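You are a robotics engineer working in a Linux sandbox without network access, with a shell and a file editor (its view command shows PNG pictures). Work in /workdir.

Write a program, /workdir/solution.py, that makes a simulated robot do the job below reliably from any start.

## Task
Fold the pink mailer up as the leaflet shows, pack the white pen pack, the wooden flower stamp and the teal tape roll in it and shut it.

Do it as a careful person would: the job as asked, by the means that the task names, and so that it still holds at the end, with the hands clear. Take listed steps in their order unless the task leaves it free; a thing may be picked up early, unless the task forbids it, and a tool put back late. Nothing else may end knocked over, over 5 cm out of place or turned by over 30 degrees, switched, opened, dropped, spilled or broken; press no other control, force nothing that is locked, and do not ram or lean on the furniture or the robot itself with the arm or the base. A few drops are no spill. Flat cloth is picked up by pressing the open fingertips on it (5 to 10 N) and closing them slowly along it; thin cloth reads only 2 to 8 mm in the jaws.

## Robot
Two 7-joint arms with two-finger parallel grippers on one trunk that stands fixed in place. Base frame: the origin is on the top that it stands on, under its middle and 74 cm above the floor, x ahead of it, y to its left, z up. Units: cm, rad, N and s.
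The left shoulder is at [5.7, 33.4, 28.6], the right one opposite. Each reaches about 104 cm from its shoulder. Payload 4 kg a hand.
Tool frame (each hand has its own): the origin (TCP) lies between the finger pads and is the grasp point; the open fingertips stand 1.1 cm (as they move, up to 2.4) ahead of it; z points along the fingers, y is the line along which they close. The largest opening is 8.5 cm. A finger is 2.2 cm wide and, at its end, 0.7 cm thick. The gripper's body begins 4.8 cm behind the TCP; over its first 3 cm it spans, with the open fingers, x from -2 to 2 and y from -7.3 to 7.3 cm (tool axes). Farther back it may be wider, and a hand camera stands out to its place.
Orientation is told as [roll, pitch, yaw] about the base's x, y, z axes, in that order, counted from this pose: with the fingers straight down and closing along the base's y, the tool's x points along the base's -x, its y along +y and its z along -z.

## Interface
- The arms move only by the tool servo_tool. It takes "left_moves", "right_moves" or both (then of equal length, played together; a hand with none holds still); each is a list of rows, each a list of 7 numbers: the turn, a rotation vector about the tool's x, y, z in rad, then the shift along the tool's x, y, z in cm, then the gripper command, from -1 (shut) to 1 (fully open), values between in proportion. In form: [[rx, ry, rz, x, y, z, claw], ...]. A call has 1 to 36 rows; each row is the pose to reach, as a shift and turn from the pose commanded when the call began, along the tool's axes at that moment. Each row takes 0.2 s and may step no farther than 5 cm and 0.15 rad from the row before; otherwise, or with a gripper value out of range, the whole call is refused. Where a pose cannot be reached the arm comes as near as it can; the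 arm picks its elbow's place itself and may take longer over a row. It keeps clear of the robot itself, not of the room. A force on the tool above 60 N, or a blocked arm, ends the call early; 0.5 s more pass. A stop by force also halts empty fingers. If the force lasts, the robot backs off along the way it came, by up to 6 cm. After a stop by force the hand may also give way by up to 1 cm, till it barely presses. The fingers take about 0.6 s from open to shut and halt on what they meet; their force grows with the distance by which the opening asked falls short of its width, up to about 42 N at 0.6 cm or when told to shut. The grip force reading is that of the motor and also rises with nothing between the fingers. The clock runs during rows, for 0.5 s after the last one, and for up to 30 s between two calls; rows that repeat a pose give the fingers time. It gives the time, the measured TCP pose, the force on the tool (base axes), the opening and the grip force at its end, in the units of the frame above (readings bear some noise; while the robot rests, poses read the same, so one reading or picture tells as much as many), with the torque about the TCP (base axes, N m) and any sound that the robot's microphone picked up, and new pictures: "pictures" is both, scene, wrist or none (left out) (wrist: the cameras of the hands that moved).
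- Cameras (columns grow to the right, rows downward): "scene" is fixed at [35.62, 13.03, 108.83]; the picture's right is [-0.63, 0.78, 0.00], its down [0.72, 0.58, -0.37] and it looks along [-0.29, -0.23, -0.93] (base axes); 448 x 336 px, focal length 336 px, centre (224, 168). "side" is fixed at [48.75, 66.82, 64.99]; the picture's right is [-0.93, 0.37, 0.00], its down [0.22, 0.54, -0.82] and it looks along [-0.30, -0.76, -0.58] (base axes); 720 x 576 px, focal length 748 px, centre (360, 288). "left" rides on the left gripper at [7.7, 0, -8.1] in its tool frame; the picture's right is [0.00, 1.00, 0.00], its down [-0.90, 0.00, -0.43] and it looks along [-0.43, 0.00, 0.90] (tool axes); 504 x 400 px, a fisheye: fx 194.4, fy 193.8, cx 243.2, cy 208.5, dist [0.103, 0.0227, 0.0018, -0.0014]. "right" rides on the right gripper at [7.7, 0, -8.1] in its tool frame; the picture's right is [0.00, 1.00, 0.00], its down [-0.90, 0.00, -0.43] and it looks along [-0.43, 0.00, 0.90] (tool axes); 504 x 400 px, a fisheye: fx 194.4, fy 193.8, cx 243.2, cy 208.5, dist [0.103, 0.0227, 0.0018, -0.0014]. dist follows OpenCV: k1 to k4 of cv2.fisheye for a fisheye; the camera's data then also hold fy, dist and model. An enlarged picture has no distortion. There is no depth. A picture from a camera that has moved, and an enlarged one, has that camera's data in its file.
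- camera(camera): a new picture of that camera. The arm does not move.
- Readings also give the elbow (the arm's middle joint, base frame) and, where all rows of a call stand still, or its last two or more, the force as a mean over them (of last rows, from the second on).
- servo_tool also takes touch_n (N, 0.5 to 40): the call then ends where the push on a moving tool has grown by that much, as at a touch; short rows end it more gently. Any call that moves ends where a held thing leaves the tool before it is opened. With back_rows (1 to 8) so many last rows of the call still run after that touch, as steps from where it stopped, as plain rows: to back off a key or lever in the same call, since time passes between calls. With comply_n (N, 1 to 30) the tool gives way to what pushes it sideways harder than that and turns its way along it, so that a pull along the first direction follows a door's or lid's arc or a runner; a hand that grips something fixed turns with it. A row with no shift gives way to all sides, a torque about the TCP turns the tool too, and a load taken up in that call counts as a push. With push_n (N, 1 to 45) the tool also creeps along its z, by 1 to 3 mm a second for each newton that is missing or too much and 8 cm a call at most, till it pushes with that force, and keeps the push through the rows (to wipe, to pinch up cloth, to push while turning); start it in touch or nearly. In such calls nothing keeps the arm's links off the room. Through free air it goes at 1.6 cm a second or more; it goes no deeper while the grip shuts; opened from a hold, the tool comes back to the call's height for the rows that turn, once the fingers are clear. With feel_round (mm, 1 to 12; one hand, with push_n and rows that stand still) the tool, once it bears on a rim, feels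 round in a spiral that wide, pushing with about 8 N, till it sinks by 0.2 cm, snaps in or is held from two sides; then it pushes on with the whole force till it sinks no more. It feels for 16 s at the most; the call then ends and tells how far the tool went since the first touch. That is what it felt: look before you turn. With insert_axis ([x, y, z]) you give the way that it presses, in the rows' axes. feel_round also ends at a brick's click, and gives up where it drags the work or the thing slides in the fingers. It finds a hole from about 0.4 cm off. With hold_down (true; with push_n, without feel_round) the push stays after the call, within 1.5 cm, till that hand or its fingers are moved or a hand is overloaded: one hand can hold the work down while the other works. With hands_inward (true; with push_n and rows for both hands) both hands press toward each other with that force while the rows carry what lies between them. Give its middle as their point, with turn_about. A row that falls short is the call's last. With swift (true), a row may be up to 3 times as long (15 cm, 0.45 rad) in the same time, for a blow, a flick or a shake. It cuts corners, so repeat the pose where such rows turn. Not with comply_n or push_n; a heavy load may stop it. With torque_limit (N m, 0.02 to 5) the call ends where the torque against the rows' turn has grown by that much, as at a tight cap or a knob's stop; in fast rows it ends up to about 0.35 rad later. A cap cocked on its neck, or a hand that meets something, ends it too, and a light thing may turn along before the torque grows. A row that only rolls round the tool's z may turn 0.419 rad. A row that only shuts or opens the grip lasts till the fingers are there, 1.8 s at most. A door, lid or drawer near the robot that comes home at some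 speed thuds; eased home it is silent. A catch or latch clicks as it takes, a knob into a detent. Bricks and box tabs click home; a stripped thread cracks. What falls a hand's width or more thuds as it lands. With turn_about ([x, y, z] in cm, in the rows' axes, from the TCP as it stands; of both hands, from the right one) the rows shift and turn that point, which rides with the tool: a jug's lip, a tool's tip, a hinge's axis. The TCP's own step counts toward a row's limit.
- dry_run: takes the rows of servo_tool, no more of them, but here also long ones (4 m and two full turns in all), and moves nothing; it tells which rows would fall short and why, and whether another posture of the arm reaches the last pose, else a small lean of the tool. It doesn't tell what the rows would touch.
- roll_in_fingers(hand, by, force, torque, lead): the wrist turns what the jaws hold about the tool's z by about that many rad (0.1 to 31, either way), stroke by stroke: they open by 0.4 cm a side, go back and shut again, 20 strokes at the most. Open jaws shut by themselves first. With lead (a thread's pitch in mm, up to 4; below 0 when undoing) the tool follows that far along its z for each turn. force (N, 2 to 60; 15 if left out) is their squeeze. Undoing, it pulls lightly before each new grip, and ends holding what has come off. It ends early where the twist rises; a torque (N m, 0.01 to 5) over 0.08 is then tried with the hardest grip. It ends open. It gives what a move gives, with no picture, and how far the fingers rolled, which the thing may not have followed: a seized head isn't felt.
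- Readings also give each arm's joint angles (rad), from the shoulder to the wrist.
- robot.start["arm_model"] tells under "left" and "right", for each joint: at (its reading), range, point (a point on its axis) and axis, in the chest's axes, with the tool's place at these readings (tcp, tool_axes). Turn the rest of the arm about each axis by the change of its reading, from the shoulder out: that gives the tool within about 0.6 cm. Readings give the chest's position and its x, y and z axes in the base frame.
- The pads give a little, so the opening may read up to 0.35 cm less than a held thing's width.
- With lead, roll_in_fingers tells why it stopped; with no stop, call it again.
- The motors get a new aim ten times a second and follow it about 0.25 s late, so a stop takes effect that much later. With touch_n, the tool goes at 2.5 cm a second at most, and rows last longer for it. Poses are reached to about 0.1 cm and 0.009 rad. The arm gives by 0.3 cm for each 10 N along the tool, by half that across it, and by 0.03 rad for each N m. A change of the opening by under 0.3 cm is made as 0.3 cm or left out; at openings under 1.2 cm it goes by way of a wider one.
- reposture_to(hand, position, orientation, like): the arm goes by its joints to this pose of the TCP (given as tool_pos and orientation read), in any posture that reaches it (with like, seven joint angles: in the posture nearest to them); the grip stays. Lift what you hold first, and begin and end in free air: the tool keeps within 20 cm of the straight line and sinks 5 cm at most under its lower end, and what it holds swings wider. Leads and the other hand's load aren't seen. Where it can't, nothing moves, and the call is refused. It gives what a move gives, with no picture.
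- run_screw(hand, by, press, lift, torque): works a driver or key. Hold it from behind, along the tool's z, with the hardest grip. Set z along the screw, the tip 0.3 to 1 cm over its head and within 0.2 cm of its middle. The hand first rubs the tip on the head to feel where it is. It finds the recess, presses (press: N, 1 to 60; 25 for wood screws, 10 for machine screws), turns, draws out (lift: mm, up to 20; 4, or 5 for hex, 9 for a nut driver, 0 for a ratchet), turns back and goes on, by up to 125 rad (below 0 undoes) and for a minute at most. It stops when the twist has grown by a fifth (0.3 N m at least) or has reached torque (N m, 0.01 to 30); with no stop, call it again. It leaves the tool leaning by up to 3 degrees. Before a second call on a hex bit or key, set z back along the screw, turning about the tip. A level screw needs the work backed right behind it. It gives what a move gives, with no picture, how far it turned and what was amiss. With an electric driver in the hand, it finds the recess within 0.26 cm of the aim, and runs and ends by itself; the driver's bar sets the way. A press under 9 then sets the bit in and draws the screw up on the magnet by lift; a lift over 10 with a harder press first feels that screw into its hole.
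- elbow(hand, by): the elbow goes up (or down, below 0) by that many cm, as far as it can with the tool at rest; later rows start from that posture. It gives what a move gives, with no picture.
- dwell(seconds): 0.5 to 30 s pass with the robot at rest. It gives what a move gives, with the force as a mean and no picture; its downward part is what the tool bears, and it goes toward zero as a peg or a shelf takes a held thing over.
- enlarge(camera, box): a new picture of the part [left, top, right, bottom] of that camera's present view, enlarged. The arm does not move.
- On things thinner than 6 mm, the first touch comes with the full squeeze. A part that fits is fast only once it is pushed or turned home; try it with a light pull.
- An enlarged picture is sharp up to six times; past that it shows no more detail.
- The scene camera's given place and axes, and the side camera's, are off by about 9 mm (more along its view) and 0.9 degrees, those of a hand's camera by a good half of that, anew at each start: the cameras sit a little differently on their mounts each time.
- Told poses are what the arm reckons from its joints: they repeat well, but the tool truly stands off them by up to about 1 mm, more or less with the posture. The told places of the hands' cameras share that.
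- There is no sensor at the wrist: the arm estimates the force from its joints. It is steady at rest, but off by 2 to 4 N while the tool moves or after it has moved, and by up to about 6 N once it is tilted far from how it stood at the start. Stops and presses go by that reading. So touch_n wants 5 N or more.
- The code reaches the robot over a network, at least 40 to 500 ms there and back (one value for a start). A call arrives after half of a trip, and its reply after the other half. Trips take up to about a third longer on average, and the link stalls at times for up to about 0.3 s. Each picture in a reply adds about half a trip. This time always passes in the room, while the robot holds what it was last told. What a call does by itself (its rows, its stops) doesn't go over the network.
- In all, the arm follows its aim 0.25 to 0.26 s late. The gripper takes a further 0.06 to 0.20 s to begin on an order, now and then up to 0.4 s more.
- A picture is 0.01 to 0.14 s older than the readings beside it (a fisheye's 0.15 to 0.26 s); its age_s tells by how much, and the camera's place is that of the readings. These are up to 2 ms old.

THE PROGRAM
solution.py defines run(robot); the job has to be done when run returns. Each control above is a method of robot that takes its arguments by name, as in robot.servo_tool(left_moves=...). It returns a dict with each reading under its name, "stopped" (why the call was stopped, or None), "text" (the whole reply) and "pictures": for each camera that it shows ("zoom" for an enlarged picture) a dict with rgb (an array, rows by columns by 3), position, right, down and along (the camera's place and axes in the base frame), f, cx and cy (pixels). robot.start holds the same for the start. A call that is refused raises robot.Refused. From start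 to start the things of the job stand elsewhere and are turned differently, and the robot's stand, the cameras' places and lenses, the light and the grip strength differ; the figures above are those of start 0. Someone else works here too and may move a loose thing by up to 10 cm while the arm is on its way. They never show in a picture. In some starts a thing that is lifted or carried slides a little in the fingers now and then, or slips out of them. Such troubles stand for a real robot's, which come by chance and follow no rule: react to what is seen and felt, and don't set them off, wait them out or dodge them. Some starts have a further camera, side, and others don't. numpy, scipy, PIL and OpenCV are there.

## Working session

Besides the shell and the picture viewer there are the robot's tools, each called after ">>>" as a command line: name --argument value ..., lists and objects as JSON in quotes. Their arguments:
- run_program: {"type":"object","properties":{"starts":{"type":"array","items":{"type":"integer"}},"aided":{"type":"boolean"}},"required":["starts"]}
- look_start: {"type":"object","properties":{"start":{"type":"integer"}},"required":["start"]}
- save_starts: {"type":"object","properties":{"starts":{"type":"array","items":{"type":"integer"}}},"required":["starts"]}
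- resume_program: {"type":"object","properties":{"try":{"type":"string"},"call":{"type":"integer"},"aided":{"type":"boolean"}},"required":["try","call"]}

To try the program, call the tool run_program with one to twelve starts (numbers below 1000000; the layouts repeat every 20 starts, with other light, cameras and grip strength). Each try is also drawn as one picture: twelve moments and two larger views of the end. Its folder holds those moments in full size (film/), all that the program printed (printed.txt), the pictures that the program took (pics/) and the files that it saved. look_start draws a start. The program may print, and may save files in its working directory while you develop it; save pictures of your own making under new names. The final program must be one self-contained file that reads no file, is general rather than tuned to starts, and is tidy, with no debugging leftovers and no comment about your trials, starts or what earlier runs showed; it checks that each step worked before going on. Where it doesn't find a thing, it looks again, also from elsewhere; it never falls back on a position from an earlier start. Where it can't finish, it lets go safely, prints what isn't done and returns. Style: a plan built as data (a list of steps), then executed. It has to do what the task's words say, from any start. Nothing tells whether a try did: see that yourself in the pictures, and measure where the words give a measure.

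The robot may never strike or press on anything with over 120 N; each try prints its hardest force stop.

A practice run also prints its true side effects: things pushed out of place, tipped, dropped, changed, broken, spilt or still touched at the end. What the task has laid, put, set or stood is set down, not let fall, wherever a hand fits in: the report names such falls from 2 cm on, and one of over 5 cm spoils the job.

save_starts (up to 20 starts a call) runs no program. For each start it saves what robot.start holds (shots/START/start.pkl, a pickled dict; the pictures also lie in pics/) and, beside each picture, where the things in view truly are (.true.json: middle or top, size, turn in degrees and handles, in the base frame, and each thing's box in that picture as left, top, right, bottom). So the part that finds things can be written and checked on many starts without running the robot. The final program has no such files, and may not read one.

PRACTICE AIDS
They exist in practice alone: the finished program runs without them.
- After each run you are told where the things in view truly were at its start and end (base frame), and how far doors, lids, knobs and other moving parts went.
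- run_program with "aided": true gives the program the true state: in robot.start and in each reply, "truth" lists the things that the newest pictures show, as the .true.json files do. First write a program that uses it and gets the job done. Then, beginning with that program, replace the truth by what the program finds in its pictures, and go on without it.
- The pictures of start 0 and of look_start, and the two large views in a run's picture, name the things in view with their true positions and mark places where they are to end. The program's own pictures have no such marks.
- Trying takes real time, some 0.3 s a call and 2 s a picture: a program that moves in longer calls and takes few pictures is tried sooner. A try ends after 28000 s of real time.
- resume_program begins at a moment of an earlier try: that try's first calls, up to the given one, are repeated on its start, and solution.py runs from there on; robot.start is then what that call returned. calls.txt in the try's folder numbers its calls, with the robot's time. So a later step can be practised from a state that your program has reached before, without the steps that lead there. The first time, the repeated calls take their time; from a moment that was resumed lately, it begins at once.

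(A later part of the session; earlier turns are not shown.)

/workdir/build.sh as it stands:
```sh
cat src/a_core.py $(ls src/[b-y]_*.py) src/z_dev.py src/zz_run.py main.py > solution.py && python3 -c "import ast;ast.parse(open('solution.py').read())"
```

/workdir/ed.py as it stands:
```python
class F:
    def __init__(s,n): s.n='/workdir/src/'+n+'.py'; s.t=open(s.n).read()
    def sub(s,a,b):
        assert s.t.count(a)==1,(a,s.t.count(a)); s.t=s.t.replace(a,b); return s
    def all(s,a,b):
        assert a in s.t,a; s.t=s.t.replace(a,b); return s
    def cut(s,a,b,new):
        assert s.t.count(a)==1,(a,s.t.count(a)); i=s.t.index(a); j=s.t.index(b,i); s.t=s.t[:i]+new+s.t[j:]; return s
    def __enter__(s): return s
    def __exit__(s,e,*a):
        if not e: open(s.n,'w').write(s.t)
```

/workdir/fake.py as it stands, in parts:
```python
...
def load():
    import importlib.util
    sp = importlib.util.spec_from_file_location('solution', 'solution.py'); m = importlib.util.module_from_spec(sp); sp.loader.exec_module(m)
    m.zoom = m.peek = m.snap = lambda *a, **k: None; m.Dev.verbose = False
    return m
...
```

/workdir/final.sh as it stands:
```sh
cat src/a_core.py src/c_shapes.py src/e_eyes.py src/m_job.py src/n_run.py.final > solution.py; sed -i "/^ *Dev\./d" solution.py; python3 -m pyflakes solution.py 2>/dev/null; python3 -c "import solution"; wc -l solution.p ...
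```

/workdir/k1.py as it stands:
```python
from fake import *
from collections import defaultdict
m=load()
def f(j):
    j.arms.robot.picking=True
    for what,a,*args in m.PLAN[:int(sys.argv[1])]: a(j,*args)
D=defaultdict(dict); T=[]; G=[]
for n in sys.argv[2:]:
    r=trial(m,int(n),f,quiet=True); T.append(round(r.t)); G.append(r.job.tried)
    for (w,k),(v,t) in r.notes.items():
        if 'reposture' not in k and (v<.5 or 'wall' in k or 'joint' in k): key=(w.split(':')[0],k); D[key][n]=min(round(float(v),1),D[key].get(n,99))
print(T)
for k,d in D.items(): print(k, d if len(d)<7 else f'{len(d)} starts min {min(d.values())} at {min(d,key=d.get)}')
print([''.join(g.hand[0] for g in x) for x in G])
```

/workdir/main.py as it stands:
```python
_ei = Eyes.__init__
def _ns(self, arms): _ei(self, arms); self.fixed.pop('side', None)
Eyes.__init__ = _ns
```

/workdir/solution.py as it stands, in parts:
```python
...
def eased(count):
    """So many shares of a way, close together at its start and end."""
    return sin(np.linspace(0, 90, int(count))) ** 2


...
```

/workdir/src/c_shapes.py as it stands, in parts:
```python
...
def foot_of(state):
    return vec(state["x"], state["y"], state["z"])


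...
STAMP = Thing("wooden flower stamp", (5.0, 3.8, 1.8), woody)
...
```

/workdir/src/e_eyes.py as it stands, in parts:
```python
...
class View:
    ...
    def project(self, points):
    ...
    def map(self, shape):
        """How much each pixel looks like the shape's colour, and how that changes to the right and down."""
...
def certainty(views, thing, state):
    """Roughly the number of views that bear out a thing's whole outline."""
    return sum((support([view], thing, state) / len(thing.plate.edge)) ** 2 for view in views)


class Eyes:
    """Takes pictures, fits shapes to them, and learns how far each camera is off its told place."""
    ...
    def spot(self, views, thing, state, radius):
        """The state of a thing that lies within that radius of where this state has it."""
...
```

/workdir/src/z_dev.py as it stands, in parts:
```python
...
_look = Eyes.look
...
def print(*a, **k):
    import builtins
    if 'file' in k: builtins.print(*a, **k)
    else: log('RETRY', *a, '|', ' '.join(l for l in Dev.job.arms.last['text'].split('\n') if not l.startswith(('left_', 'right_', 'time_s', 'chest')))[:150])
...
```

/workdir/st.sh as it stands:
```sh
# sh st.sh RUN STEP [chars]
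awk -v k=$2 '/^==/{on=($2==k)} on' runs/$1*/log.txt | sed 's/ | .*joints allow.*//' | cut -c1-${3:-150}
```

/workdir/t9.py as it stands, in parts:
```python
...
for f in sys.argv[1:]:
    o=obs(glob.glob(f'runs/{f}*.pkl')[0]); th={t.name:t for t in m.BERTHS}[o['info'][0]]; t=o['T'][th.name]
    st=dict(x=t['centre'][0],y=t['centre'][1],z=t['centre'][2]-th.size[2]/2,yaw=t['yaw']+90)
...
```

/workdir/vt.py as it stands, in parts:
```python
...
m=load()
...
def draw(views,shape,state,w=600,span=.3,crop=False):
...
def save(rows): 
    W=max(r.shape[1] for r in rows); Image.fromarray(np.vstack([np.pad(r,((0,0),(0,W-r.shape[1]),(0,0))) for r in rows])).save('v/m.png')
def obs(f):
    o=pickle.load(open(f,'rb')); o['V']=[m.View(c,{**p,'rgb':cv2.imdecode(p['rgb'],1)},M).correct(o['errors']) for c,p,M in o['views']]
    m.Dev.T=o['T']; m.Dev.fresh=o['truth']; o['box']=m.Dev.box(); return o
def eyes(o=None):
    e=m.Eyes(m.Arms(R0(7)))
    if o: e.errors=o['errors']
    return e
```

```bash
cd /workdir && for s in 8 13; do for d in runs/066*; do sh st.sh ${d#runs/} $s 200 | grep -B1 '|1\.[567]) F' | tail -2 | sed 's/^#[0-9]* [0-9]*s //; s/ >> heard://; s/ [lr][bf]e[-=][-0-9]*//g; s/ [bf]w[-=][0-9]*//g' | cut -c1-85 | tr '\n' '|'; echo; done; echo; done; sh st.sh 066_start350 17 230 | head -24; sh st.sh 066_start354 17 170 | head -24
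```

```text
L(8.9,2.2,1.8|0.9) F(2,0,10) d(-0.1,0.0,-0|0) riw=100 rwt=80 click|L(8.9,2.1,1.3|1.6) F(1,-2,10) d(-0.1,0.0,-0|0) riw=94 rwt=86|
L(8.9,2.2,1.8|1.0) F(2,-2,8) d(-0.0,0.2,0|0) riw=100 rwt=80 click|L(8.8,2.1,1.3|1.6) F(0,-2,9) d(-0.0,0.1,-0|0) riw=94 rwt=86|
L(8.8,2.2,2.0|1.0) F(-0,-1,15) d(-0.1,0.3,-0|0) riw=99 rwt=82 click|L(8.8,2.1,1.3|1.6) F(-1,-1,10) d(-0.2,0.1,-1|0) riw=93 rwt=87|
L(9.1,2.2,1.6|1.0) F(2,0,-1) d(0.1,-0.2,-1|0) riw=100 rwt=80 click|L(8.9,2.1,1.3|1.6) F(3,-0,9) d(0.1,-0.2,-1|0) riw=94 rwt=85|
L(8.9,2.1,1.4|0.9) F(6,2,32) d(-0.1,-0.1,-0|0) riw=98 rwt=82 click|L(8.9,2.1,1.3|1.6) F(-2,-0,9) d(-0.2,0.0,-0|0) riw=85 rwt=94|
L(8.8,2.1,1.4|0.9) F(6,-1,20) d(-0.1,0.2,0|0) riw=100 rwt=80 click|L(8.8,2.1,1.3|1.6) F(3,-1,10) d(-0.1,0.2,0|0) riw=91 rwt=88|
L(8.9,2.2,1.9|1.0) F(1,4,11) d(-0.2,0.4,1|0) riw=100 rwt=80 click|L(8.8,2.2,1.3|1.6) F(-1,3,9) d(-0.1,0.4,1|0) riw=94 rwt=85|
L(8.8,2.2,1.4|1.0) F(-4,1,3) d(-0.2,0.0,-0|0) |L(8.8,2.1,1.3|1.6) F(-1,4,9) d(-0.2,0.0,-0|0) riw=94 rwt=86|
L(9.0,2.2,1.4|1.0) F(4,1,18) d(0.0,0.1,1|0) riw=100 rwt=80 click|L(8.9,2.1,1.3|1.6) F(2,-1,10) d(0.0,0.1,1|0) riw=94 rwt=86|
L(8.8,2.2,1.5|1.0) F(2,0,3) d(-0.2,0.1,-0|0) riw=98 rwt=81 click|L(8.8,2.1,1.3|1.6) F(-0,1,12) d(-0.2,0.1,-0|0) riw=92 rwt=87|

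R(-9.0,2.1,1.4|1.0) F(-2,0,25) d(0.0,0.2,-0|0) liw=97 lwt=83 click|R(-8.9,2.1,1.3|1.6) F(1,-1,14) d(0.0,0.2,-1|0) liw=89 lwt=90|
R(-9.0,2.1,1.3|0.9) F(-2,1,24) d(0.0,-0.3,0|0) liw=96 lwt=84 click|R(-8.9,2.1,1.2|1.7) F(0,2,13) d(0.0,-0.2,0|0) liw=90 lwt=89|
R(-9.0,2.2,1.4|1.0) F(0,1,6) d(0.0,0.7,-3|0) |R(-8.9,2.1,1.3|1.6) F(0,1,14) d(-0.1,0.7,-3|0) liw=89 lwt=91|
R(-9.0,2.2,1.4|0.9) F(-3,3,22) d(-0.0,-0.1,-1|0) liw=99 lwt=82 click|R(-8.9,2.2,1.3|1.6) F(-3,2,11) d(-0.0,-0.1,-1|0) liw=91 lwt=88|
R(-8.9,2.2,1.4|0.9) F(1,-1,4) d(0.1,-0.1,-0|0) |R(-8.9,2.1,1.2|1.6) F(2,0,11) d(0.1,-0.1,-0|0) liw=90 lwt=90|
R(-9.0,2.2,1.5|0.9) F(-2,-1,23) d(0.0,-0.0,0|0) liw=100 lwt=80 click|R(-8.9,2.1,1.2|1.6) F(-2,-0,13) d(0.0,-0.0,0|0) liw=89 lwt=90|
R(-9.0,2.3,1.4|1.0) F(0,-0,6) d(0.1,-0.0,-0|0) liw=94 lwt=86|R(-8.9,2.2,1.3|1.6) F(1,-3,15) d(0.1,-0.0,0|0) liw=89 lwt=90|
R(-8.9,2.2,1.4|1.0) F(1,1,8) d(0.1,-0.0,0|0) liw=93 lwt=87|R(-8.9,2.2,1.3|1.6) F(1,2,14) d(0.1,-0.0,0|0) liw=89 lwt=90|
R(-9.0,2.1,1.4|0.9) F(0,-1,24) d(0.0,-0.3,-0|0) liw=97 lwt=84 click|R(-9.0,2.0,1.3|1.6) F(1,-1,13) d(0.0,-0.3,-0|0) liw=89 lwt=90|
R(-9.0,2.2,1.4|0.9) F(-2,2,26) d(0.0,-0.0,-0|0) liw=100 lwt=80 click|R(-8.9,2.1,1.3|1.6) F(-2,0,13) d(0.0,-0.0,-0|0) liw=89 lwt=91|

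== 17 pack the wooden flower stamp #259 391s
  spot#263 flower r38 c=0.9 err(0.0,-0.2,-0.1,1)
  spot#263 tape r38 c=1.9 err(0.1,-0.0,-0.1,0)
#264 397s L(22.3,-7.6,20.8|8.5) F(-1,-1,-1) d(0.1,-0.1,0|0) lfe=90 rbe=90 rfe=90 row=90 bw- fw- liw- l-
#265 398s rep left 0.02 
  spot#269 flower r12 c=0.9 err(-0.1,-0.1,-0.3,0)
EVENT #270 flower moved [-6.6  2.7  0. ] to z 1.8 yaw 1 tilt 0 hand 8 off
EVENT #271 flower moved [-1.5  0.6  0. ] to z 1.8 yaw 0 tilt 0 hand 10 off
  spot#272 flower r12 c=1.6 err(-0.1,0.0,-0.3,0)
#273 404s L(26.1,3.6,7.5|7.1) F(-1,-0,-1) d(0.1,-0.1,0|0) 
  spot#275 flower r12 c=1.3 err(0.0,0.0,-0.2,0)
#276 407s L(29.5,9.7,4.7|7.1) F(-0,-1,-1) d(0.1,-0.1,0|0)  >> left hand out of reach, approached as far as the arm can: row 3 (row 3: joint 4 at its end (1 is at the shoulder); short by 1.9 cm
RETRY Trying again: out of reach | left hand out of reach, approached as far as the arm can: row 3 (row 3: joint 4 at its end (1 is at the shoulder); short by 1.9 cm and 0.0 rad) left j
#277 408s L(29.4,8.4,9.5|7.1) F(-1,-1,-0) d(0.1,-0.1,0|0) 
#278 410s L(22.3,-7.2,26.5|7.1) F(-1,-2,-0) d(0.1,-0.1,0|0) lbe=90 liw=90 rbe- riw-
#279 412s rep left 0.02 
#280 413s R(-22.7,-14.8,18.2|5.0) F(2,0,0) d(0.1,-0.1,0|0) rbe=90 riw=94 lbe- liw-
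#281 420s rep right 0.09 
  see#284 n=343 0.3s err(-0.06,0.01,-0.2) fw=90~0/? bw=90~0/? rfe=90~0/90 rbe=90~0/90 row=90~0/90 rwt=90~0/85 riw=90~0/94 lfe=90~0/90 lbe=90~0/? low=90~0/90 lwt=90~0/89 liw=90~0/?
  spot#288 flower r38 c=1.4 err(-0.1,-0.2,-0.1,-3)
  spot#288 tape r38 c=3.0 err(-0.0,0.2,-0.1,0)
#289 427s rep left 0.04 
#290 428s R(-22.7,-15.1,18.0|5.0) F(0,1,0) d(-0.0,-0.1,0|0) bw=89 fw=90 lbe=90 liw=90 l=-3 rbe- rfe- riw- row-
#291 430s rep right 0.05 
== 17 pack the wooden flower stamp #262 396s
  spot#266 flower r38 c=0.2 err(-0.0,-0.0,-0.0,3)
  spot#266 tape r38 c=2.0 err(0.0,-0.1,-0.0,0)
  spot#270 flower r38 c=0.6 err(-0.1,-0.0,0.0,1)
  spot#270 tape r38 c=2.0 err(-0.1,-0.0,-0.2,0)
  spot#274 flower r38 c=0.7 err(-0.0,0.1,0.0,1)
  spot#274 tape r38 c=3.0 err(-0.0,-0.1,-0.1,0)
  spot#278 flower r38 c=0.6 err(-0.1,0.1,-0.1,0)
  spot#278 tape r38 c=3.0 err(-0.1,-0.0,-0.2,0)
RETRY Trying again: the wooden flower stamp is not to be seen
#279 411s L(1.4,-15.7,28.0|8.5) F(-1,0,-2) d(0.1,-0.1,0|0) lbe=90 lfe=90 bw- riw-
#280 413s L(22.1,-7.8,21.0|8.5) F(-1,-0,0) d(0.1,-0.1,-0|0) rbe=90 rfe=90 riw=87 row=90 fw- lbe- liw- l-
#281 416s rep left 0.02 
#282 417s R(-22.7,-14.9,17.8|5.0) F(1,-0,-2) d(0.1,-0.1,-0|0) 
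#283 423s rep right 0.07 
  see#286 n=343 0.3s err(-0.13,-0.08,0.3) fw=90~0/? bw=90~0/? rfe=90~0/90 rbe=90~0/90 row=90~0/90 rwt=90~0/92 riw=90~0/87 lfe=90~0/90 lbe=90~0/? low=90~0/90 lwt=90~0/90 l
  spot#290 flower r38 c=0.2 err(-0.0,-0.1,-0.0,1)
  spot#290 tape r38 c=2.3 err(0.0,-0.1,-0.0,0)
  spot#294 flower r38 c=0.9 err(-0.1,-0.1,-0.0,1)
  spot#294 tape r38 c=2.7 err(-0.1,-0.1,-0.1,0)
#295 430s L(22.3,-7.8,20.9|8.5) F(-2,-1,0) d(0.1,-0.1,-0|0) 
#296 432s rep left 0.01 
  spot#300 flower r12 c=0.8 err(-0.2,-0.0,-0.2,0)
  spot#303 flower r12 c=0.8 err(-0.4,0.0,-0.4,0)
```

```bash
cd /workdir && cat > t9b.py <<'E'
from vt import *
import sys
rows=[]
for f in sys.argv[1:]:
    o=obs(glob.glob(f'runs/{f}*.pkl')[0]); th=m.STAMP; t=o['T'][th.name]
    st=dict(x=t['centre'][0],y=t['centre'][1],z=t['centre'][2]-th.size[2]/2,yaw=t['yaw']+90)
    V=o['V'][-3:-1]; a=draw(V,th,st,200,crop=True)
    for v in V:
        p=v.project(np.array([t['centre'],t['centre']])+[[1.6,1.2,.9],[0,4.5,-.9]]).astype(int).clip(0,330); print(f, v.picture['rgb'][p[:,1],p[:,0]].tolist(), v.map(th)[0][p[:,1],p[:,0]])
        v.picture={**v.picture,'rgb':np.repeat((np.clip(v.map(th)[0],0,2)*127).astype(np.uint8)[...,None],3,2)}
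    rows.append(np.hstack([a,draw(V,th,st,200,crop=True)]))
save(rows)
E
python3 t9b.py 066_start354/o266 066_start354/o270 066_start354/o300; grep -h "spot.*flower r38" runs/06[46]*/log.txt | awk '{print $4}' | sort | uniq -c | tr '\n' ' '; grep -h "spot.*flower r12" runs/06[46]*/log.txt | awk '{print $4}' | sort | uniq -c | tr '\n' ' '; for x in 351:8 356:8 357:13; do sh st.sh 066_start${x%:*} ${x#*:} 150 | head -6; done
```

```text
066_start354/o266 [[149, 111, 79], [163, 141, 106]] [0.6  0.07]
066_start354/o266 [[199, 151, 99], [218, 193, 143]] [0.59 0.06]
066_start354/o270 [[100, 74, 50], [122, 104, 75]] [0.57 0.09]
066_start354/o270 [[128, 93, 60], [150, 130, 95]] [0.84 0.09]
066_start354/o300 [[116, 121, 120], [145, 150, 153]] [0. 0.]
      2 c=0.2       1 c=0.5       2 c=0.6       1 c=0.7       3 c=0.8       6 c=0.9       2 c=1.0       8 c=1.1       4 c=1.2       2 c=1.3       4 c=1.4       1 c=1.5       4 c=1.6       4 c=1.7       2 c=1.8       1 c=1.9       1 c=0.4       1 c=0.5       1 c=0.6       1 c=0.7       6 c=0.8      11 c=0.9      12 c=1.0       8 c=1.1       1 c=1.2       4 c=1.3       1 c=1.6 == 8 roll the first side wall over its ears #120 241s
#122 247s R(-6.8,-5.0,5.2|0.3) F(1,-0,4) d(-0.4,0.1,-1|8) bw=86 low=3 lwt=5 l-
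#123 248s L(22.8,-0.5,2.3|0.0) F(2,-1,1) d(-0.4,0.1,-1|8) rfe-
#124 250s R(-6.1,-5.0,4.0|0.3) F(-2,-0,5) d(-0.3,0.1,-1|0) bw=85 riw=7 row=12 rwt=8 low- lwt-
  see#127 n=368 1.3s err(0.11,0.24,0.5) row=3~0/12
RETRY Trying again: the finger is not under the wall
== 8 roll the first side wall over its ears #121 222s
#123 228s R(-7.0,-5.1,5.0|0.3) F(-0,2,2) d(-0.7,-0.0,-0|6) bw=82 fw=86 low=3 l-
#124 229s L(23.2,-0.5,2.4|0.0) F(9,2,1) d(-1.2,-0.0,-0|6) bw=81 fw=84 riw=6 rwt=5 low- rfe-
#125 231s R(-6.2,-5.0,3.9|0.3) F(-1,-0,4) d(-0.0,0.1,-0|0) fw=90 riw- rwt-
  see#128 n=359 1.3s err(0.05,-0.11,0.1) row=1~0/0
RETRY Trying again: the finger is not under the wall
== 13 roll the second side wall over its ears #174 298s
#176 302s L(7.0,-5.3,4.9|0.3) F(-1,2,-0) d(0.5,-0.1,0|5) bw=89 fw=89 rwt=85 lbe- lfe-
#177 303s R(-23.1,-0.4,2.3|0.0) F(-3,-1,1) d(1.4,-0.1,0|2) liw=11 lwt=11
#178 305s L(7.1,-5.4,4.3|0.3) F(18,0,15) d(1.0,-0.2,0|0) fw=91 liw=13 lwt=13 riw=95
  see#181 n=329 0.7s err(0.05,-0.37,-0.2) POSE! low=0~1/?
RETRY Trying again: the finger is not under the wall
```

View /workdir/v/m.png

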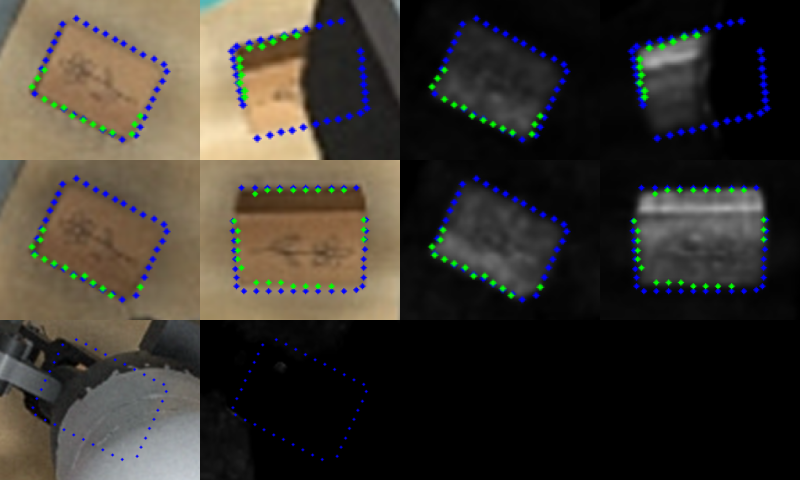

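```bash
cd /workdir && cat > t16.py <<'E'
from vt import *
import sys
m.Eyes.spot=m._spot
w=m.woody; G=float(sys.argv[1]); m.STAMP.colour=lambda *a: G*w(*a)
res={'look':[], 'item':[]}
for f in sorted(glob.glob('runs/06[246]*/o*_look.pkl')+glob.glob('runs/06[246]*/o*_item.pkl')):
    o=pickle.load(open(f,'rb')); kind=f[-8:-4]
    if o['step']!=17 or kind=='item' and abs(o['info'][1]['z']-.3)<1e-6: continue
    o=obs(f); e=eyes(o); th=m.STAMP; V=[v for v in o['V'] if v.index!=1]; t=o['T'][th.name]
    if th.name not in o['truth']: continue
    s=e.spot(V,th,o['info'][1],38 if kind=='look' else 12)
    res[kind].append((round(m.certainty(V,th,s),2), round(float(np.hypot(*(m.foot_of(s)-t['centre'])[:2])),2), round((s['yaw']-t['yaw'])%180-90), f[14:22]))
for k,r in res.items(): print(G,k,len(r),'low c',sorted(r)[:5],'\n   err',sorted(r,key=lambda x:-x[1])[:4],'yaw',max(abs(x[2]) for x in r), 'mean err',np.mean([x[1] for x in r]).round(3))
E
(python3 t16.py 1; python3 t16.py 2.2) > v/a.txt & python3 t16.py 1.6; wait; cat v/a.txt; for d in runs/06[46]*; do for s in 8 13; do sh st.sh ${d#runs/} $s 300 | grep see | grep -o '[lr]ow=-*[0-2]*[0-9]~[0-9]*/[-0-9?]*' | tr '\n' ' '; done; done
```

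```text
1.6 look 32 low c [(0.11, 39.81, 11, '354/o278'), (0.28, 20.05, 0, '350/o263'), (0.62, 0.04, 0, '354/o274'), (0.62, 0.14, -1, '354/o290'), (0.63, 0.04, 3, '354/o266')] 
   err [(0.11, 39.81, 11, '354/o278'), (0.28, 20.05, 0, '350/o263'), (0.81, 0.37, -2, '319/o458'), (0.92, 0.29, 0, '349/o316')] yaw 11 mean err 1.993
1.6 item 57 low c [(0.02, 46.05, -76, '318/o336'), (0.02, 46.44, -35, '318/o340'), (0.05, 37.31, 63, '318/o347'), (0.17, 22.85, 84, '320/o356'), (0.2, 42.82, -49, '315/o337')] 
   err [(0.02, 46.44, -35, '318/o340'), (0.02, 46.05, -76, '318/o336'), (0.2, 42.82, -49, '315/o337'), (0.25, 42.06, 39, '315/o341')] yaw 84 mean err 9.873
1.0 look 32 low c [(0.09, 42.27, 10, '354/o278'), (0.22, 0.19, 1, '354/o290'), (0.22, 22.45, 1, '353/o268'), (0.27, 0.21, 0, '354/o266'), (0.39, 0.73, -88, '354/o274')] 
   err [(0.09, 42.27, 10, '354/o278'), (0.22, 22.45, 1, '353/o268'), (0.39, 0.73, -88, '354/o274'), (0.75, 0.37, -2, '319/o458')] yaw 88 mean err 2.177
1.0 item 57 low c [(0.0, 40.92, 84, '318/o340'), (0.0, 46.04, -72, '318/o336'), (0.02, 38.73, -23, '318/o347'), (0.06, 23.49, -6, '317/o421'), (0.06, 29.13, -6, '317/o432')] 
   err [(0.0, 46.04, -72, '318/o336'), (0.25, 42.06, 39, '315/o341'), (0.18, 42.03, 41, '315/o337'), (0.24, 41.19, -50, '315/o348')] yaw 84 mean err 10.241
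2.2 look 32 low c [(0.37, 45.39, 11, '354/o278'), (0.74, 0.15, -1, '320/o338'), (0.81, 0.37, -2, '319/o458'), (0.84, 0.07, 0, '353/o268'), (0.84, 0.16, 0, '359/o269')] 
   err [(0.37, 45.39, 11, '354/o278'), (0.81, 0.37, -2, '319/o458'), (0.92, 0.29, 0, '349/o316'), (1.25, 0.26, -2, '345/o286')] yaw 11 mean err 1.544
2.2 item 57 low c [(0.04, 46.13, -79, '318/o336'), (0.05, 51.06, -12, '318/o347'), (0.06, 46.43, -35, '318/o340'), (0.25, 24.41, 84, '320/o345'), (0.25, 29.08, 84, '317/o432')] 
   err [(0.05, 51.06, -12, '318/o347'), (0.06, 46.43, -35, '318/o340'), (0.04, 46.13, -79, '318/o336'), (0.3, 42.55, 41, '315/o337')] yaw 84 mean err 10.375
row=12~1/12 low=13~1/12 row=15~0/12 low=20~0/12 row=14~1/12 low=16~1/13 row=20~0/12 low=15~0/13 row=7~0/12 low=14~1/12 row=11~1/12 low=10~0/-0 row=12~1/12 low=14~0/12 row=15~1/12 low=12~1/12 row=17~0/12 low=13~1/12 row=15~0/12 low=14~1/12 row=13~1/12 low=15~1/13 row=13~1/11 low=14~0/13 row=3~0/12 row=0~1/? row=12~1/12 low=14~1/13 row=10~1/12 low=16~0/13 row=12~1/12 low=14~1/13 row=21~0/13 low=16~0/13 row=1~0/0 row=-3~1/? row=18~0/12 low=15~0/13 row=13~1/12 low=0~1/? low=-1~0/? low=12~1/11 row=14~0/12 low=14~1/12 row=14~1/12 low=14~0/12 
```

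```bash
cd /workdir && sed -i "s/if o\['step'\]!=17 or kind=='item' and abs(o\['info'\]\[1\]\['z'\]-.3)<1e-6: continue/if (o['step'] not in (15,17) if kind=='look' else o['info'][0]!=m.STAMP.name or abs(o['info'][1]['z']-.3)<1e-6): continue/" t16.py && (python3 t16.py 1 > v/a.txt & python3 t16.py 2; wait; cat v/a.txt); grep -l 'low=10~0/-0' runs/06[46]*/log.txt;  sh st.sh $(grep -l 'low=10~0/-0' runs/06[46]*/log.txt | cut -d/ -f2) 13 150 | head -12
```

```text
2.0 look 66 low c [(0.35, 45.39, 11, '354/o278'), (0.4, 51.01, -87, '356/o227'), (0.65, 0.04, 1, '319/o361'), (0.7, 0.07, 1, '319/o277'), (0.74, 0.15, -1, '320/o338')] 
   err [(0.4, 51.01, -87, '356/o227'), (0.35, 45.39, 11, '354/o278'), (0.81, 0.37, -2, '319/o458'), (1.61, 0.33, 0, '311/o235')] yaw 87 mean err 1.597
2.0 item 69 low c [(0.2, 3.16, 88, '316/o443'), (0.33, 0.45, 11, '316/o409'), (0.42, 0.33, -5, '316/o376'), (0.49, 0.25, 1, '315/o300'), (0.55, 0.17, 0, '316/o432')] 
   err [(0.2, 3.16, 88, '316/o443'), (1.0, 0.66, 0, '356/o289'), (0.95, 0.64, 0, '316/o436'), (1.0, 0.64, 0, '343/o275')] yaw 88 mean err 0.347
1.0 look 66 low c [(0.09, 42.27, 10, '354/o278'), (0.22, 0.19, 1, '354/o290'), (0.22, 22.45, 1, '353/o268'), (0.27, 0.21, 0, '354/o266'), (0.39, 0.73, -88, '354/o274')] 
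   err [(0.09, 42.27, 10, '354/o278'), (0.22, 22.45, 1, '353/o268'), (0.39, 0.73, -88, '354/o274'), (0.75, 0.37, -2, '319/o458')] yaw 88 mean err 1.136
1.0 item 69 low c [(0.13, 0.52, 4, '316/o443'), (0.15, 0.17, 2, '316/o376'), (0.28, 0.94, -79, '316/o409'), (0.46, 0.26, 1, '315/o300'), (0.54, 0.18, 1, '316/o432')] 
   err [(0.28, 0.94, -79, '316/o409'), (0.95, 0.66, 0, '356/o289'), (0.95, 0.64, 0, '316/o436'), (1.0, 0.64, 0, '343/o275')] yaw 79 mean err 0.316
runs/064_start346/log.txt
== 13 roll the second side wall over its ears #173 292s
#175 296s L(7.0,-5.1,4.9|0.3) F(-1,2,-1) d(0.1,-0.0,1|5) bw=89 rfe=89 lbe- lfe-
#176 297s R(-23.3,-0.5,2.3|0.0) F(-8,-0,0) d(1.2,-0.1,1|1) fw=90 liw=10 lwt=10 rbe=89 rfe=90
#177 299s L(7.3,-5.3,4.3|0.3) F(20,-2,13) d(0.9,-0.2,1|0) liw=11 rbe=90
  see#180 n=300 0.7s err(-0.13,0.01,0.5) low=10~0/-0
#181 303s R(-15.0,-0.5,9.1|7.4) F(-1,0,1) d(-1.0,0.0,-1|0) lfe=90 liw=58 low=50 lwt=12 bw-
#182 304s R(-11.0,-0.5,8.7|7.4) F(-2,-1,-0) d(-1.0,0.0,-1|0) lbe=95 liw=62 low=67 lwt=13 rbe-
#183 306s R(-7.7,-0.7,5.8|7.6) F(-13,2,4) d(-0.6,0.0,-1|0) lfe=94 liw=73 low=90
#184 308s R(-7.6,-0.7,5.2|6.5) F(-15,0,8) d(-0.5,-0.0,-1|0) liw=91 lwt=12 rbe=90
#185 309s R(-7.5,-0.1,4.3|5.3) F(-9,-0,3) d(-0.4,0.2,-2|0) liw=113 lwt=9
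#186 310s R(-8.0,0.4,3.6|3.9) F(-10,-3,4) d(-0.4,0.4,-3|0) liw=130 lwt=10
#187 312s R(-8.3,1.0,3.1|3.0) F(-8,-7,6) d(-0.3,0.5,-3|0) lbe=90 lfe=90 liw=140 lwt=13
```

```bash
cd /workdir && for d in runs/06[246]*; do echo -n "${d#runs/06?_start} "; for s in 8 13; do sh st.sh ${d#runs/} $s 300 | grep -B1 -E '[LR]\(-?2[23]\.[0-9],-0\.[0-9],2\.[0-9]\|0' | grep -o 'F([^)]*) d([^)]*)' | sed 's/F(\([-0-9]*\),[^)]*) d(\([-0-9.]*\),.*|\([0-9]*\))/\3°(\1N,\2)/' | tr '\n' ' '; echo -n ' | '; done; echo; done;  sh st.sh 064_start346 13 150 | tail -n +13
```

```text
311 8°(3N,-0.4) 8°(1N,-0.4)  | 9°(-0N,0.2) 9°(1N,0.2)  | 
312 9°(-2N,-0.2) 9°(1N,-0.2)  |  | 
313 8°(3N,-0.3) 8°(1N,-0.3)  | 9°(0N,0.5) 9°(4N,0.5)  | 
314 8°(3N,-0.3) 8°(3N,-0.3)  |  | 
315 9°(2N,-0.4) 9°(0N,-0.4)  | 9°(0N,0.1) 9°(-0N,0.1)  | 
316 8°(2N,-0.2) 8°(2N,-0.2)  | 9°(-0N,0.4) 9°(-1N,0.4)  | 
317 8°(3N,-0.2) 8°(1N,-0.2)  | 9°(0N,0.4) 9°(0N,0.3)  | 
318 9°(-0N,-0.3) 9°(1N,-0.3)  | 9°(3N,-0.0) 9°(-3N,0.1)  | 
319 8°(1N,-0.4) 8°(-0N,-0.4)  | 9°(-1N,0.1) 9°(-2N,0.1)  | 
320 8°(1N,-0.4) 8°(-2N,-0.4)  | 9°(-0N,0.2) 9°(-0N,0.2)  | 
341 8°(2N,-0.4) 8°(1N,-0.4)  | 9°(-1N,0.1) 9°(-0N,0.1)  | 
342 9°(-0N,-0.3) 9°(1N,-0.3)  | 9°(-1N,0.1) 9°(-0N,0.2)  | 
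343 9°(2N,-0.3) 9°(1N,-0.3)  | 9°(0N,0.0) 9°(-1N,0.1)  | 
344 8°(-1N,-0.3) 8°(-2N,-0.3)  | 9°(-1N,0.2) 9°(-2N,0.2)  | 
345 8°(0N,-0.3) 8°(1N,-0.3)  | 9°(-0N,0.1) 9°(2N,0.1)  | 
346 8°(2N,-0.4) 8°(0N,-0.4)  | 5°(-1N,0.1) 1°(-8N,1.2)  | 
347 8°(2N,-0.3) 8°(-0N,-0.3)  | 9°(2N,0.1) 9°(-1N,0.1)  | 
348 8°(2N,-0.3) 8°(1N,-0.3)  | 9°(1N,0.2) 9°(-1N,0.2)  | 
349 8°(0N,-0.6) 8°(1N,-0.6)  | 9°(-1N,0.2) 9°(-1N,0.1)  | 
352 9°(-0N,-0.1) 9°(2N,-0.1)  | 9°(-0N,0.4) 9°(1N,0.4)  | 
343 9°(3N,-0.3) 8°(2N,-0.3)  | 9°(1N,0.1) 9°(-3N,0.2)  | 
350 8°(-1N,-0.2) 8°(4N,-0.2)  | 9°(-1N,0.0) 9°(-1N,0.0)  | 
351 8°(1N,-0.4) 8°(2N,-0.4) 8°(1N,-0.6) 8°(1N,-0.6)  | 9°(-1N,-0.3) 9°(-4N,-0.1)  | 
353 8°(2N,-0.3) 8°(4N,-0.3)  | 9°(-1N,0.0) 9°(-4N,0.0)  | 
354 8°(2N,-0.2) 8°(-2N,-0.2)  | 9°(-2N,0.0) 9°(-2N,0.0)  | 
355 9°(1N,-0.2) 9°(1N,-0.3)  | 9°(-1N,0.0) 9°(-2N,0.0)  | 
356 6°(-0N,-0.7) 6°(9N,-1.2) 8°(1N,-0.3) 8°(1N,-0.3)  | 10°(-0N,0.1) 9°(-1N,0.2)  | 
357 8°(2N,-0.6) 8°(-2N,-0.6)  | 5°(-1N,0.5) 2°(-3N,1.4) 9°(1N,0.5) 9°(3N,0.5)  | 
358 9°(0N,-0.2) 9°(-0N,-0.2)  | 9°(-0N,0.2) 9°(1N,0.2)  | 
359 9°(-0N,-0.4) 9°(1N,-0.4)  | 9°(1N,0.2) 9°(-2N,0.2)  | 
#188 313s R(-8.5,1.8,2.5|2.8) F(-13,-6,16) d(-0.4,0.6,-4|0) liw=134 lwt=27
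#189 315s R(-9.2,2.0,2.5|1.3) F(-7,-4,1) d(-0.5,0.7,-4|1) liw=124 lwt=52
#190 316s R(-9.3,2.1,1.6|1.1) F(-12,1,13) d(-0.4,0.7,-4|0) liw=120 lwt=59
#191 318s R(-9.4,2.1,1.6|1.1) F(-13,-0,14) d(-0.4,0.7,-4|0) lwt=60
#192 318s R(-9.3,2.1,1.6|1.1) F(-14,1,26) d(-0.4,0.7,-4|0) 
#193 320s R(-9.3,2.0,1.4|1.1) F(-12,-1,18) d(-0.4,0.7,-4|0) liw=110 lwt=69
#194 321s R(-9.3,2.0,1.4|1.1) F(-15,0,29) d(-0.4,0.7,-4|0) lwt=70
#195 322s R(-9.4,2.0,1.4|1.1) F(-15,-0,39) d(-0.4,0.7,-4|0) liw=109 lwt=71
#196 323s R(-9.2,2.0,1.1|1.2) F(-11,-0,29) d(-0.4,0.7,-4|0) liw=86 lwt=94 >> heard: click
#197 325s R(-9.1,2.1,1.3|1.7) F(-8,-1,14) d(-0.4,0.7,-3|0) lbe=91 lwt=93
#198 326s R(-9.0,2.2,2.3|3.0) F(-3,0,1) d(-0.9,0.2,-1|0) liw=88 lwt=92
#199 327s R(-8.9,2.2,10.2|3.0) F(-1,0,-1) d(-1.0,0.1,-1|0) lbe=90 liw=90 lwt=89 riw=93 rwt=86 lfe-
  see#202 n=190 0.1s err(-0.24,-0.19,-0.0) POSE! low=90~0/90
```

```bash
cd /workdir && cat > e8.py <<'E'
from ed import F
with F('c_shapes') as f:
    f.sub('return np.min([3.3 * red,','return 2 * np.min([3.3 * red,')
with F('m_job') as f:
    f.sub('for a in (0, 0.5, 2, 4.5, 7, 8.5, 9)]','for a in 12 * eased(8)]')
    f.sub('for z in (1.2, 1.0, 0.8)])','for z in (1.2, 1.0, 0.8, 0.6)])')
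E
python3 e8.py; : > main.py; sh build.sh; python3 k1.py 30 0 5; sh final.sh; awk 'length>120{n++} length>130{print FILENAME": "NR": "length} END{print n}' solution.py; grep -n "Dev\|log(" solution.py
```

```text
[642, 617]
('pry_front', 'L.camera~R.knuckle') {'0': 0.1, '5': 0.1}
('crease_back', 'L.body~R.knuckle') {'0': 0.3, '5': 0.3}
('hold_front', 'R joint6') {'0': 5.0, '5': 5.0}
('roll_side', 'R joint4') {'0': 1.5, '5': 1.5}
('pry_front', 'L.camera~R.body') {'5': 0.4}
['rrl', 'rll']
1280 solution.py
solution.py: 499: 133
solution.py: 591: 145
solution.py: 771: 135
solution.py: 884: 138
solution.py: 888: 135
solution.py: 899: 146
25
319:    red, yellow = np.log((r + 15) / (g + 15)), np.log((g + 15) / (b + 15))
328:    return 3 * np.log(np.maximum(b, 70) / 130) + teal(r, g, b)
```

```bash
cd /workdir && grep -n "joint" fake.py | cut -c1-220; sed -i 's/for a in 12 \* eased(8)/for a in 10.5 * eased(8)/' src/m_job.py; sh build.sh; python3 k1.py 10 0 5
```

```text
1:"""Kinematic stand-in for the robot: reach, joint limits and clearances."""
19:        s.q = {h: np.array(st[h + '_joint angles']) for h in ('left', 'right')}; s.gap = {h: 8.5 for h in s.q}; s.t = 0; s.margin = margin
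59:            for i in np.flatnonzero(room < [8, 8, 8, 1.5, 8, 5, 8]): s.note(f'{H} joint{i + 1}', room[i])
73:            r.update({h + '_tool_pos': p, h + '_orientation': Rotation.from_matrix(R @ DOWN).as_euler('xyz'), h + '_gripper_width': s.gap[h], h + '_wrist_force': [0, 0, 0], h + '_elbow': P[3], h + '_joint angles': s.q
[299, 296]
('pry_front', 'L.camera~R.knuckle') {'0': 0.1, '5': 0.1}
('crease_back', 'L.body~R.knuckle') {'0': 0.3, '5': 0.3}
('hold_front', 'R joint6') {'0': 5.0, '5': 5.0}
('pry_front', 'L.camera~R.body') {'5': 0.4}
['', '']
```

```bash
cd /workdir && awk 'length>120{print FILENAME":"FNR": "$0}' src/a_core.py src/c_shapes.py src/e_eyes.py src/m_job.py
```

```text
src/a_core.py:199:         excess = np.r_[np.abs(joints[:, 5]) - 105, np.abs(joints[:, 6]) - 145, 5 * (np.abs(spans - 46) - 18), rolls - 100]
src/c_shapes.py:50:         folds["inner", s] = Fold(("top", s), 17.31 * s * X, s * X, along((17.31, 4.9), (24.43, 4.65), (24.43, 1), (24.67, 0.9)))
src/e_eyes.py:65:         ahead, out = (self.project(placed(parts, owner, local + 0.05 * d)) - pixel for d in (np.cross(Z, outward), outward))
src/e_eyes.py:102:         self.fixed = {name: View(name, picture) for name, picture in arms.robot.start["pictures"].items() if name in CAMERAS[:2]}
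src/e_eyes.py:123:         """So many states, shifted within that radius and turned by one of these angles, that best cover the shape's colour.
src/e_eyes.py:134:         layers = {k: np.array([sample(view.map(shape)[0], view.project(grid + Z * points[levels == k, 2].mean())) for view in views])
src/e_eyes.py:147:                 contrast = sum(np.tanh(2.5 * (colour(point, level) - colour(beside, level))) for point, beside, level in pairs)
src/m_job.py:12: ROUND = [Pose(vec(x, y, z), tool(camera), FULL) for x, y, z, camera in ((42, 18, 22, -25), (30, 14, 16, -10), (50, 8, 18, -60), (42, -8, 24, 0))]
src/m_job.py:14: BENCH = {"crease": (31, -19, 75), "back": (24, -19, 68), 1: (27.6, -19.7, 77.5), -1: (26, -8, 104), "pack": (26, -11, 96)}
src/m_job.py:22: BERTHS = {PEN: Berth(0, -1.5, -13, 9, (0, 180)), STAMP: Berth(3.3, 2.8, -14, 0, [0]), TAPE: Berth(-3.5, 2.7, 13, 0, [0])}
src/m_job.py:167:         best = max((self.eyes.fit(views, Mailer, g, doubt, radius / 8, learn) for g in guesses), key=lambda f: f.support)
src/m_job.py:192:         self.press("left", (8 if self.state["yaw"] > 90 else -1.5, 0, CARD), tool(270, 0, 12), 32, 16, learn="front" not in self.state)
src/m_job.py:223:         under = [self.at((3.5, v, z), R, 4.5, (0, 2.25, 0)) for v, z in ((-15, 2.5), (-13.8, 0.75), (-12.5, 0.75), (-11.5, 0.8))]
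src/m_job.py:230:         self.go("left", *[self.at(p, tool(270, 0, 12), FULL) for p in ((self.where("left")[0] + 3.5, 3.5, 8), (12, 3.5, 14))])
src/m_job.py:263:         self.go("left", *[on(a, 6) for a in (130, 112, 100, 94, 88, 80)], on(65, 7), on(65, 8, 25, 19), on(75, 16, 0, 22))
src/m_job.py:302:             point = vec(9 * s, 5.55 if side > 0 else -5.15, 1.7) + radius * along - ahead * (0.15 + 1.1 * abs(cos(angle)))
src/m_job.py:305:         arc = [(-15, 4.1), (5, 3.9), (25, 3.7), (45, 3.4), (70, 3.2), (90, 3.2), (105, 3.4), (120, 3.7), (135, 4), (150, 4.2), (161, 4.2)]
src/m_job.py:309:         self.go(hand, *[on(*p) for p in arc[:4:-1]], *[self.at(p, tool(270, 48 * s)) for p in ((14 * s, 2 * side, 2), (17 * s, 0, 3))])
src/m_job.py:320:             self.go(hand, *[self.at((7.5 * s, v, 14), R) for v in (12, 10.5, 9.3, 8.3, 7.3, 6.5, 5.8, 5.3, 5.3, 5.6, 5.9, 6.2, 6.5, 6.8, 7.5, 9)])
src/m_job.py:352:             self.go(hand, under(25, 15, 42), under(45, 28, 45), *[under(60, 42, 48, gap=g) for g in (0, 2, 4, 6, 7.3, 7.3)])
src/m_job.py:359:         self.go(hand, *[astride(0, gap, z) for gap, z in ((2.2, 2), (1.8, 2.15), (1.4, 2.3), (1, 2.45), (1, 2.6), (1, 2.75))])
src/m_job.py:389:         """Look over the table, from one place after another, till the thing is found. Gives the states of all unpacked things."""
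src/m_job.py:429:         posts = [top + 7 * vec(cos(a), sin(a), 0) for top in (12 * Z, *self.arms.shoulder.values()) for a in range(0, 360, 10)]
src/m_job.py:434:             total = self.arms.strain(grasp.hand, pose, self.laying(grasp, grip.along * X, 0, 0)) + 50 * self.tried[grasp]
src/m_job.py:612:         self.go("left", on_lid(-1.6, 10.4, 25), on_lid(-2.6, 9, 20), on_lid(-3.3, 8, 15), on_lid(-3.3, 7.5, 15), step=0.7)
```

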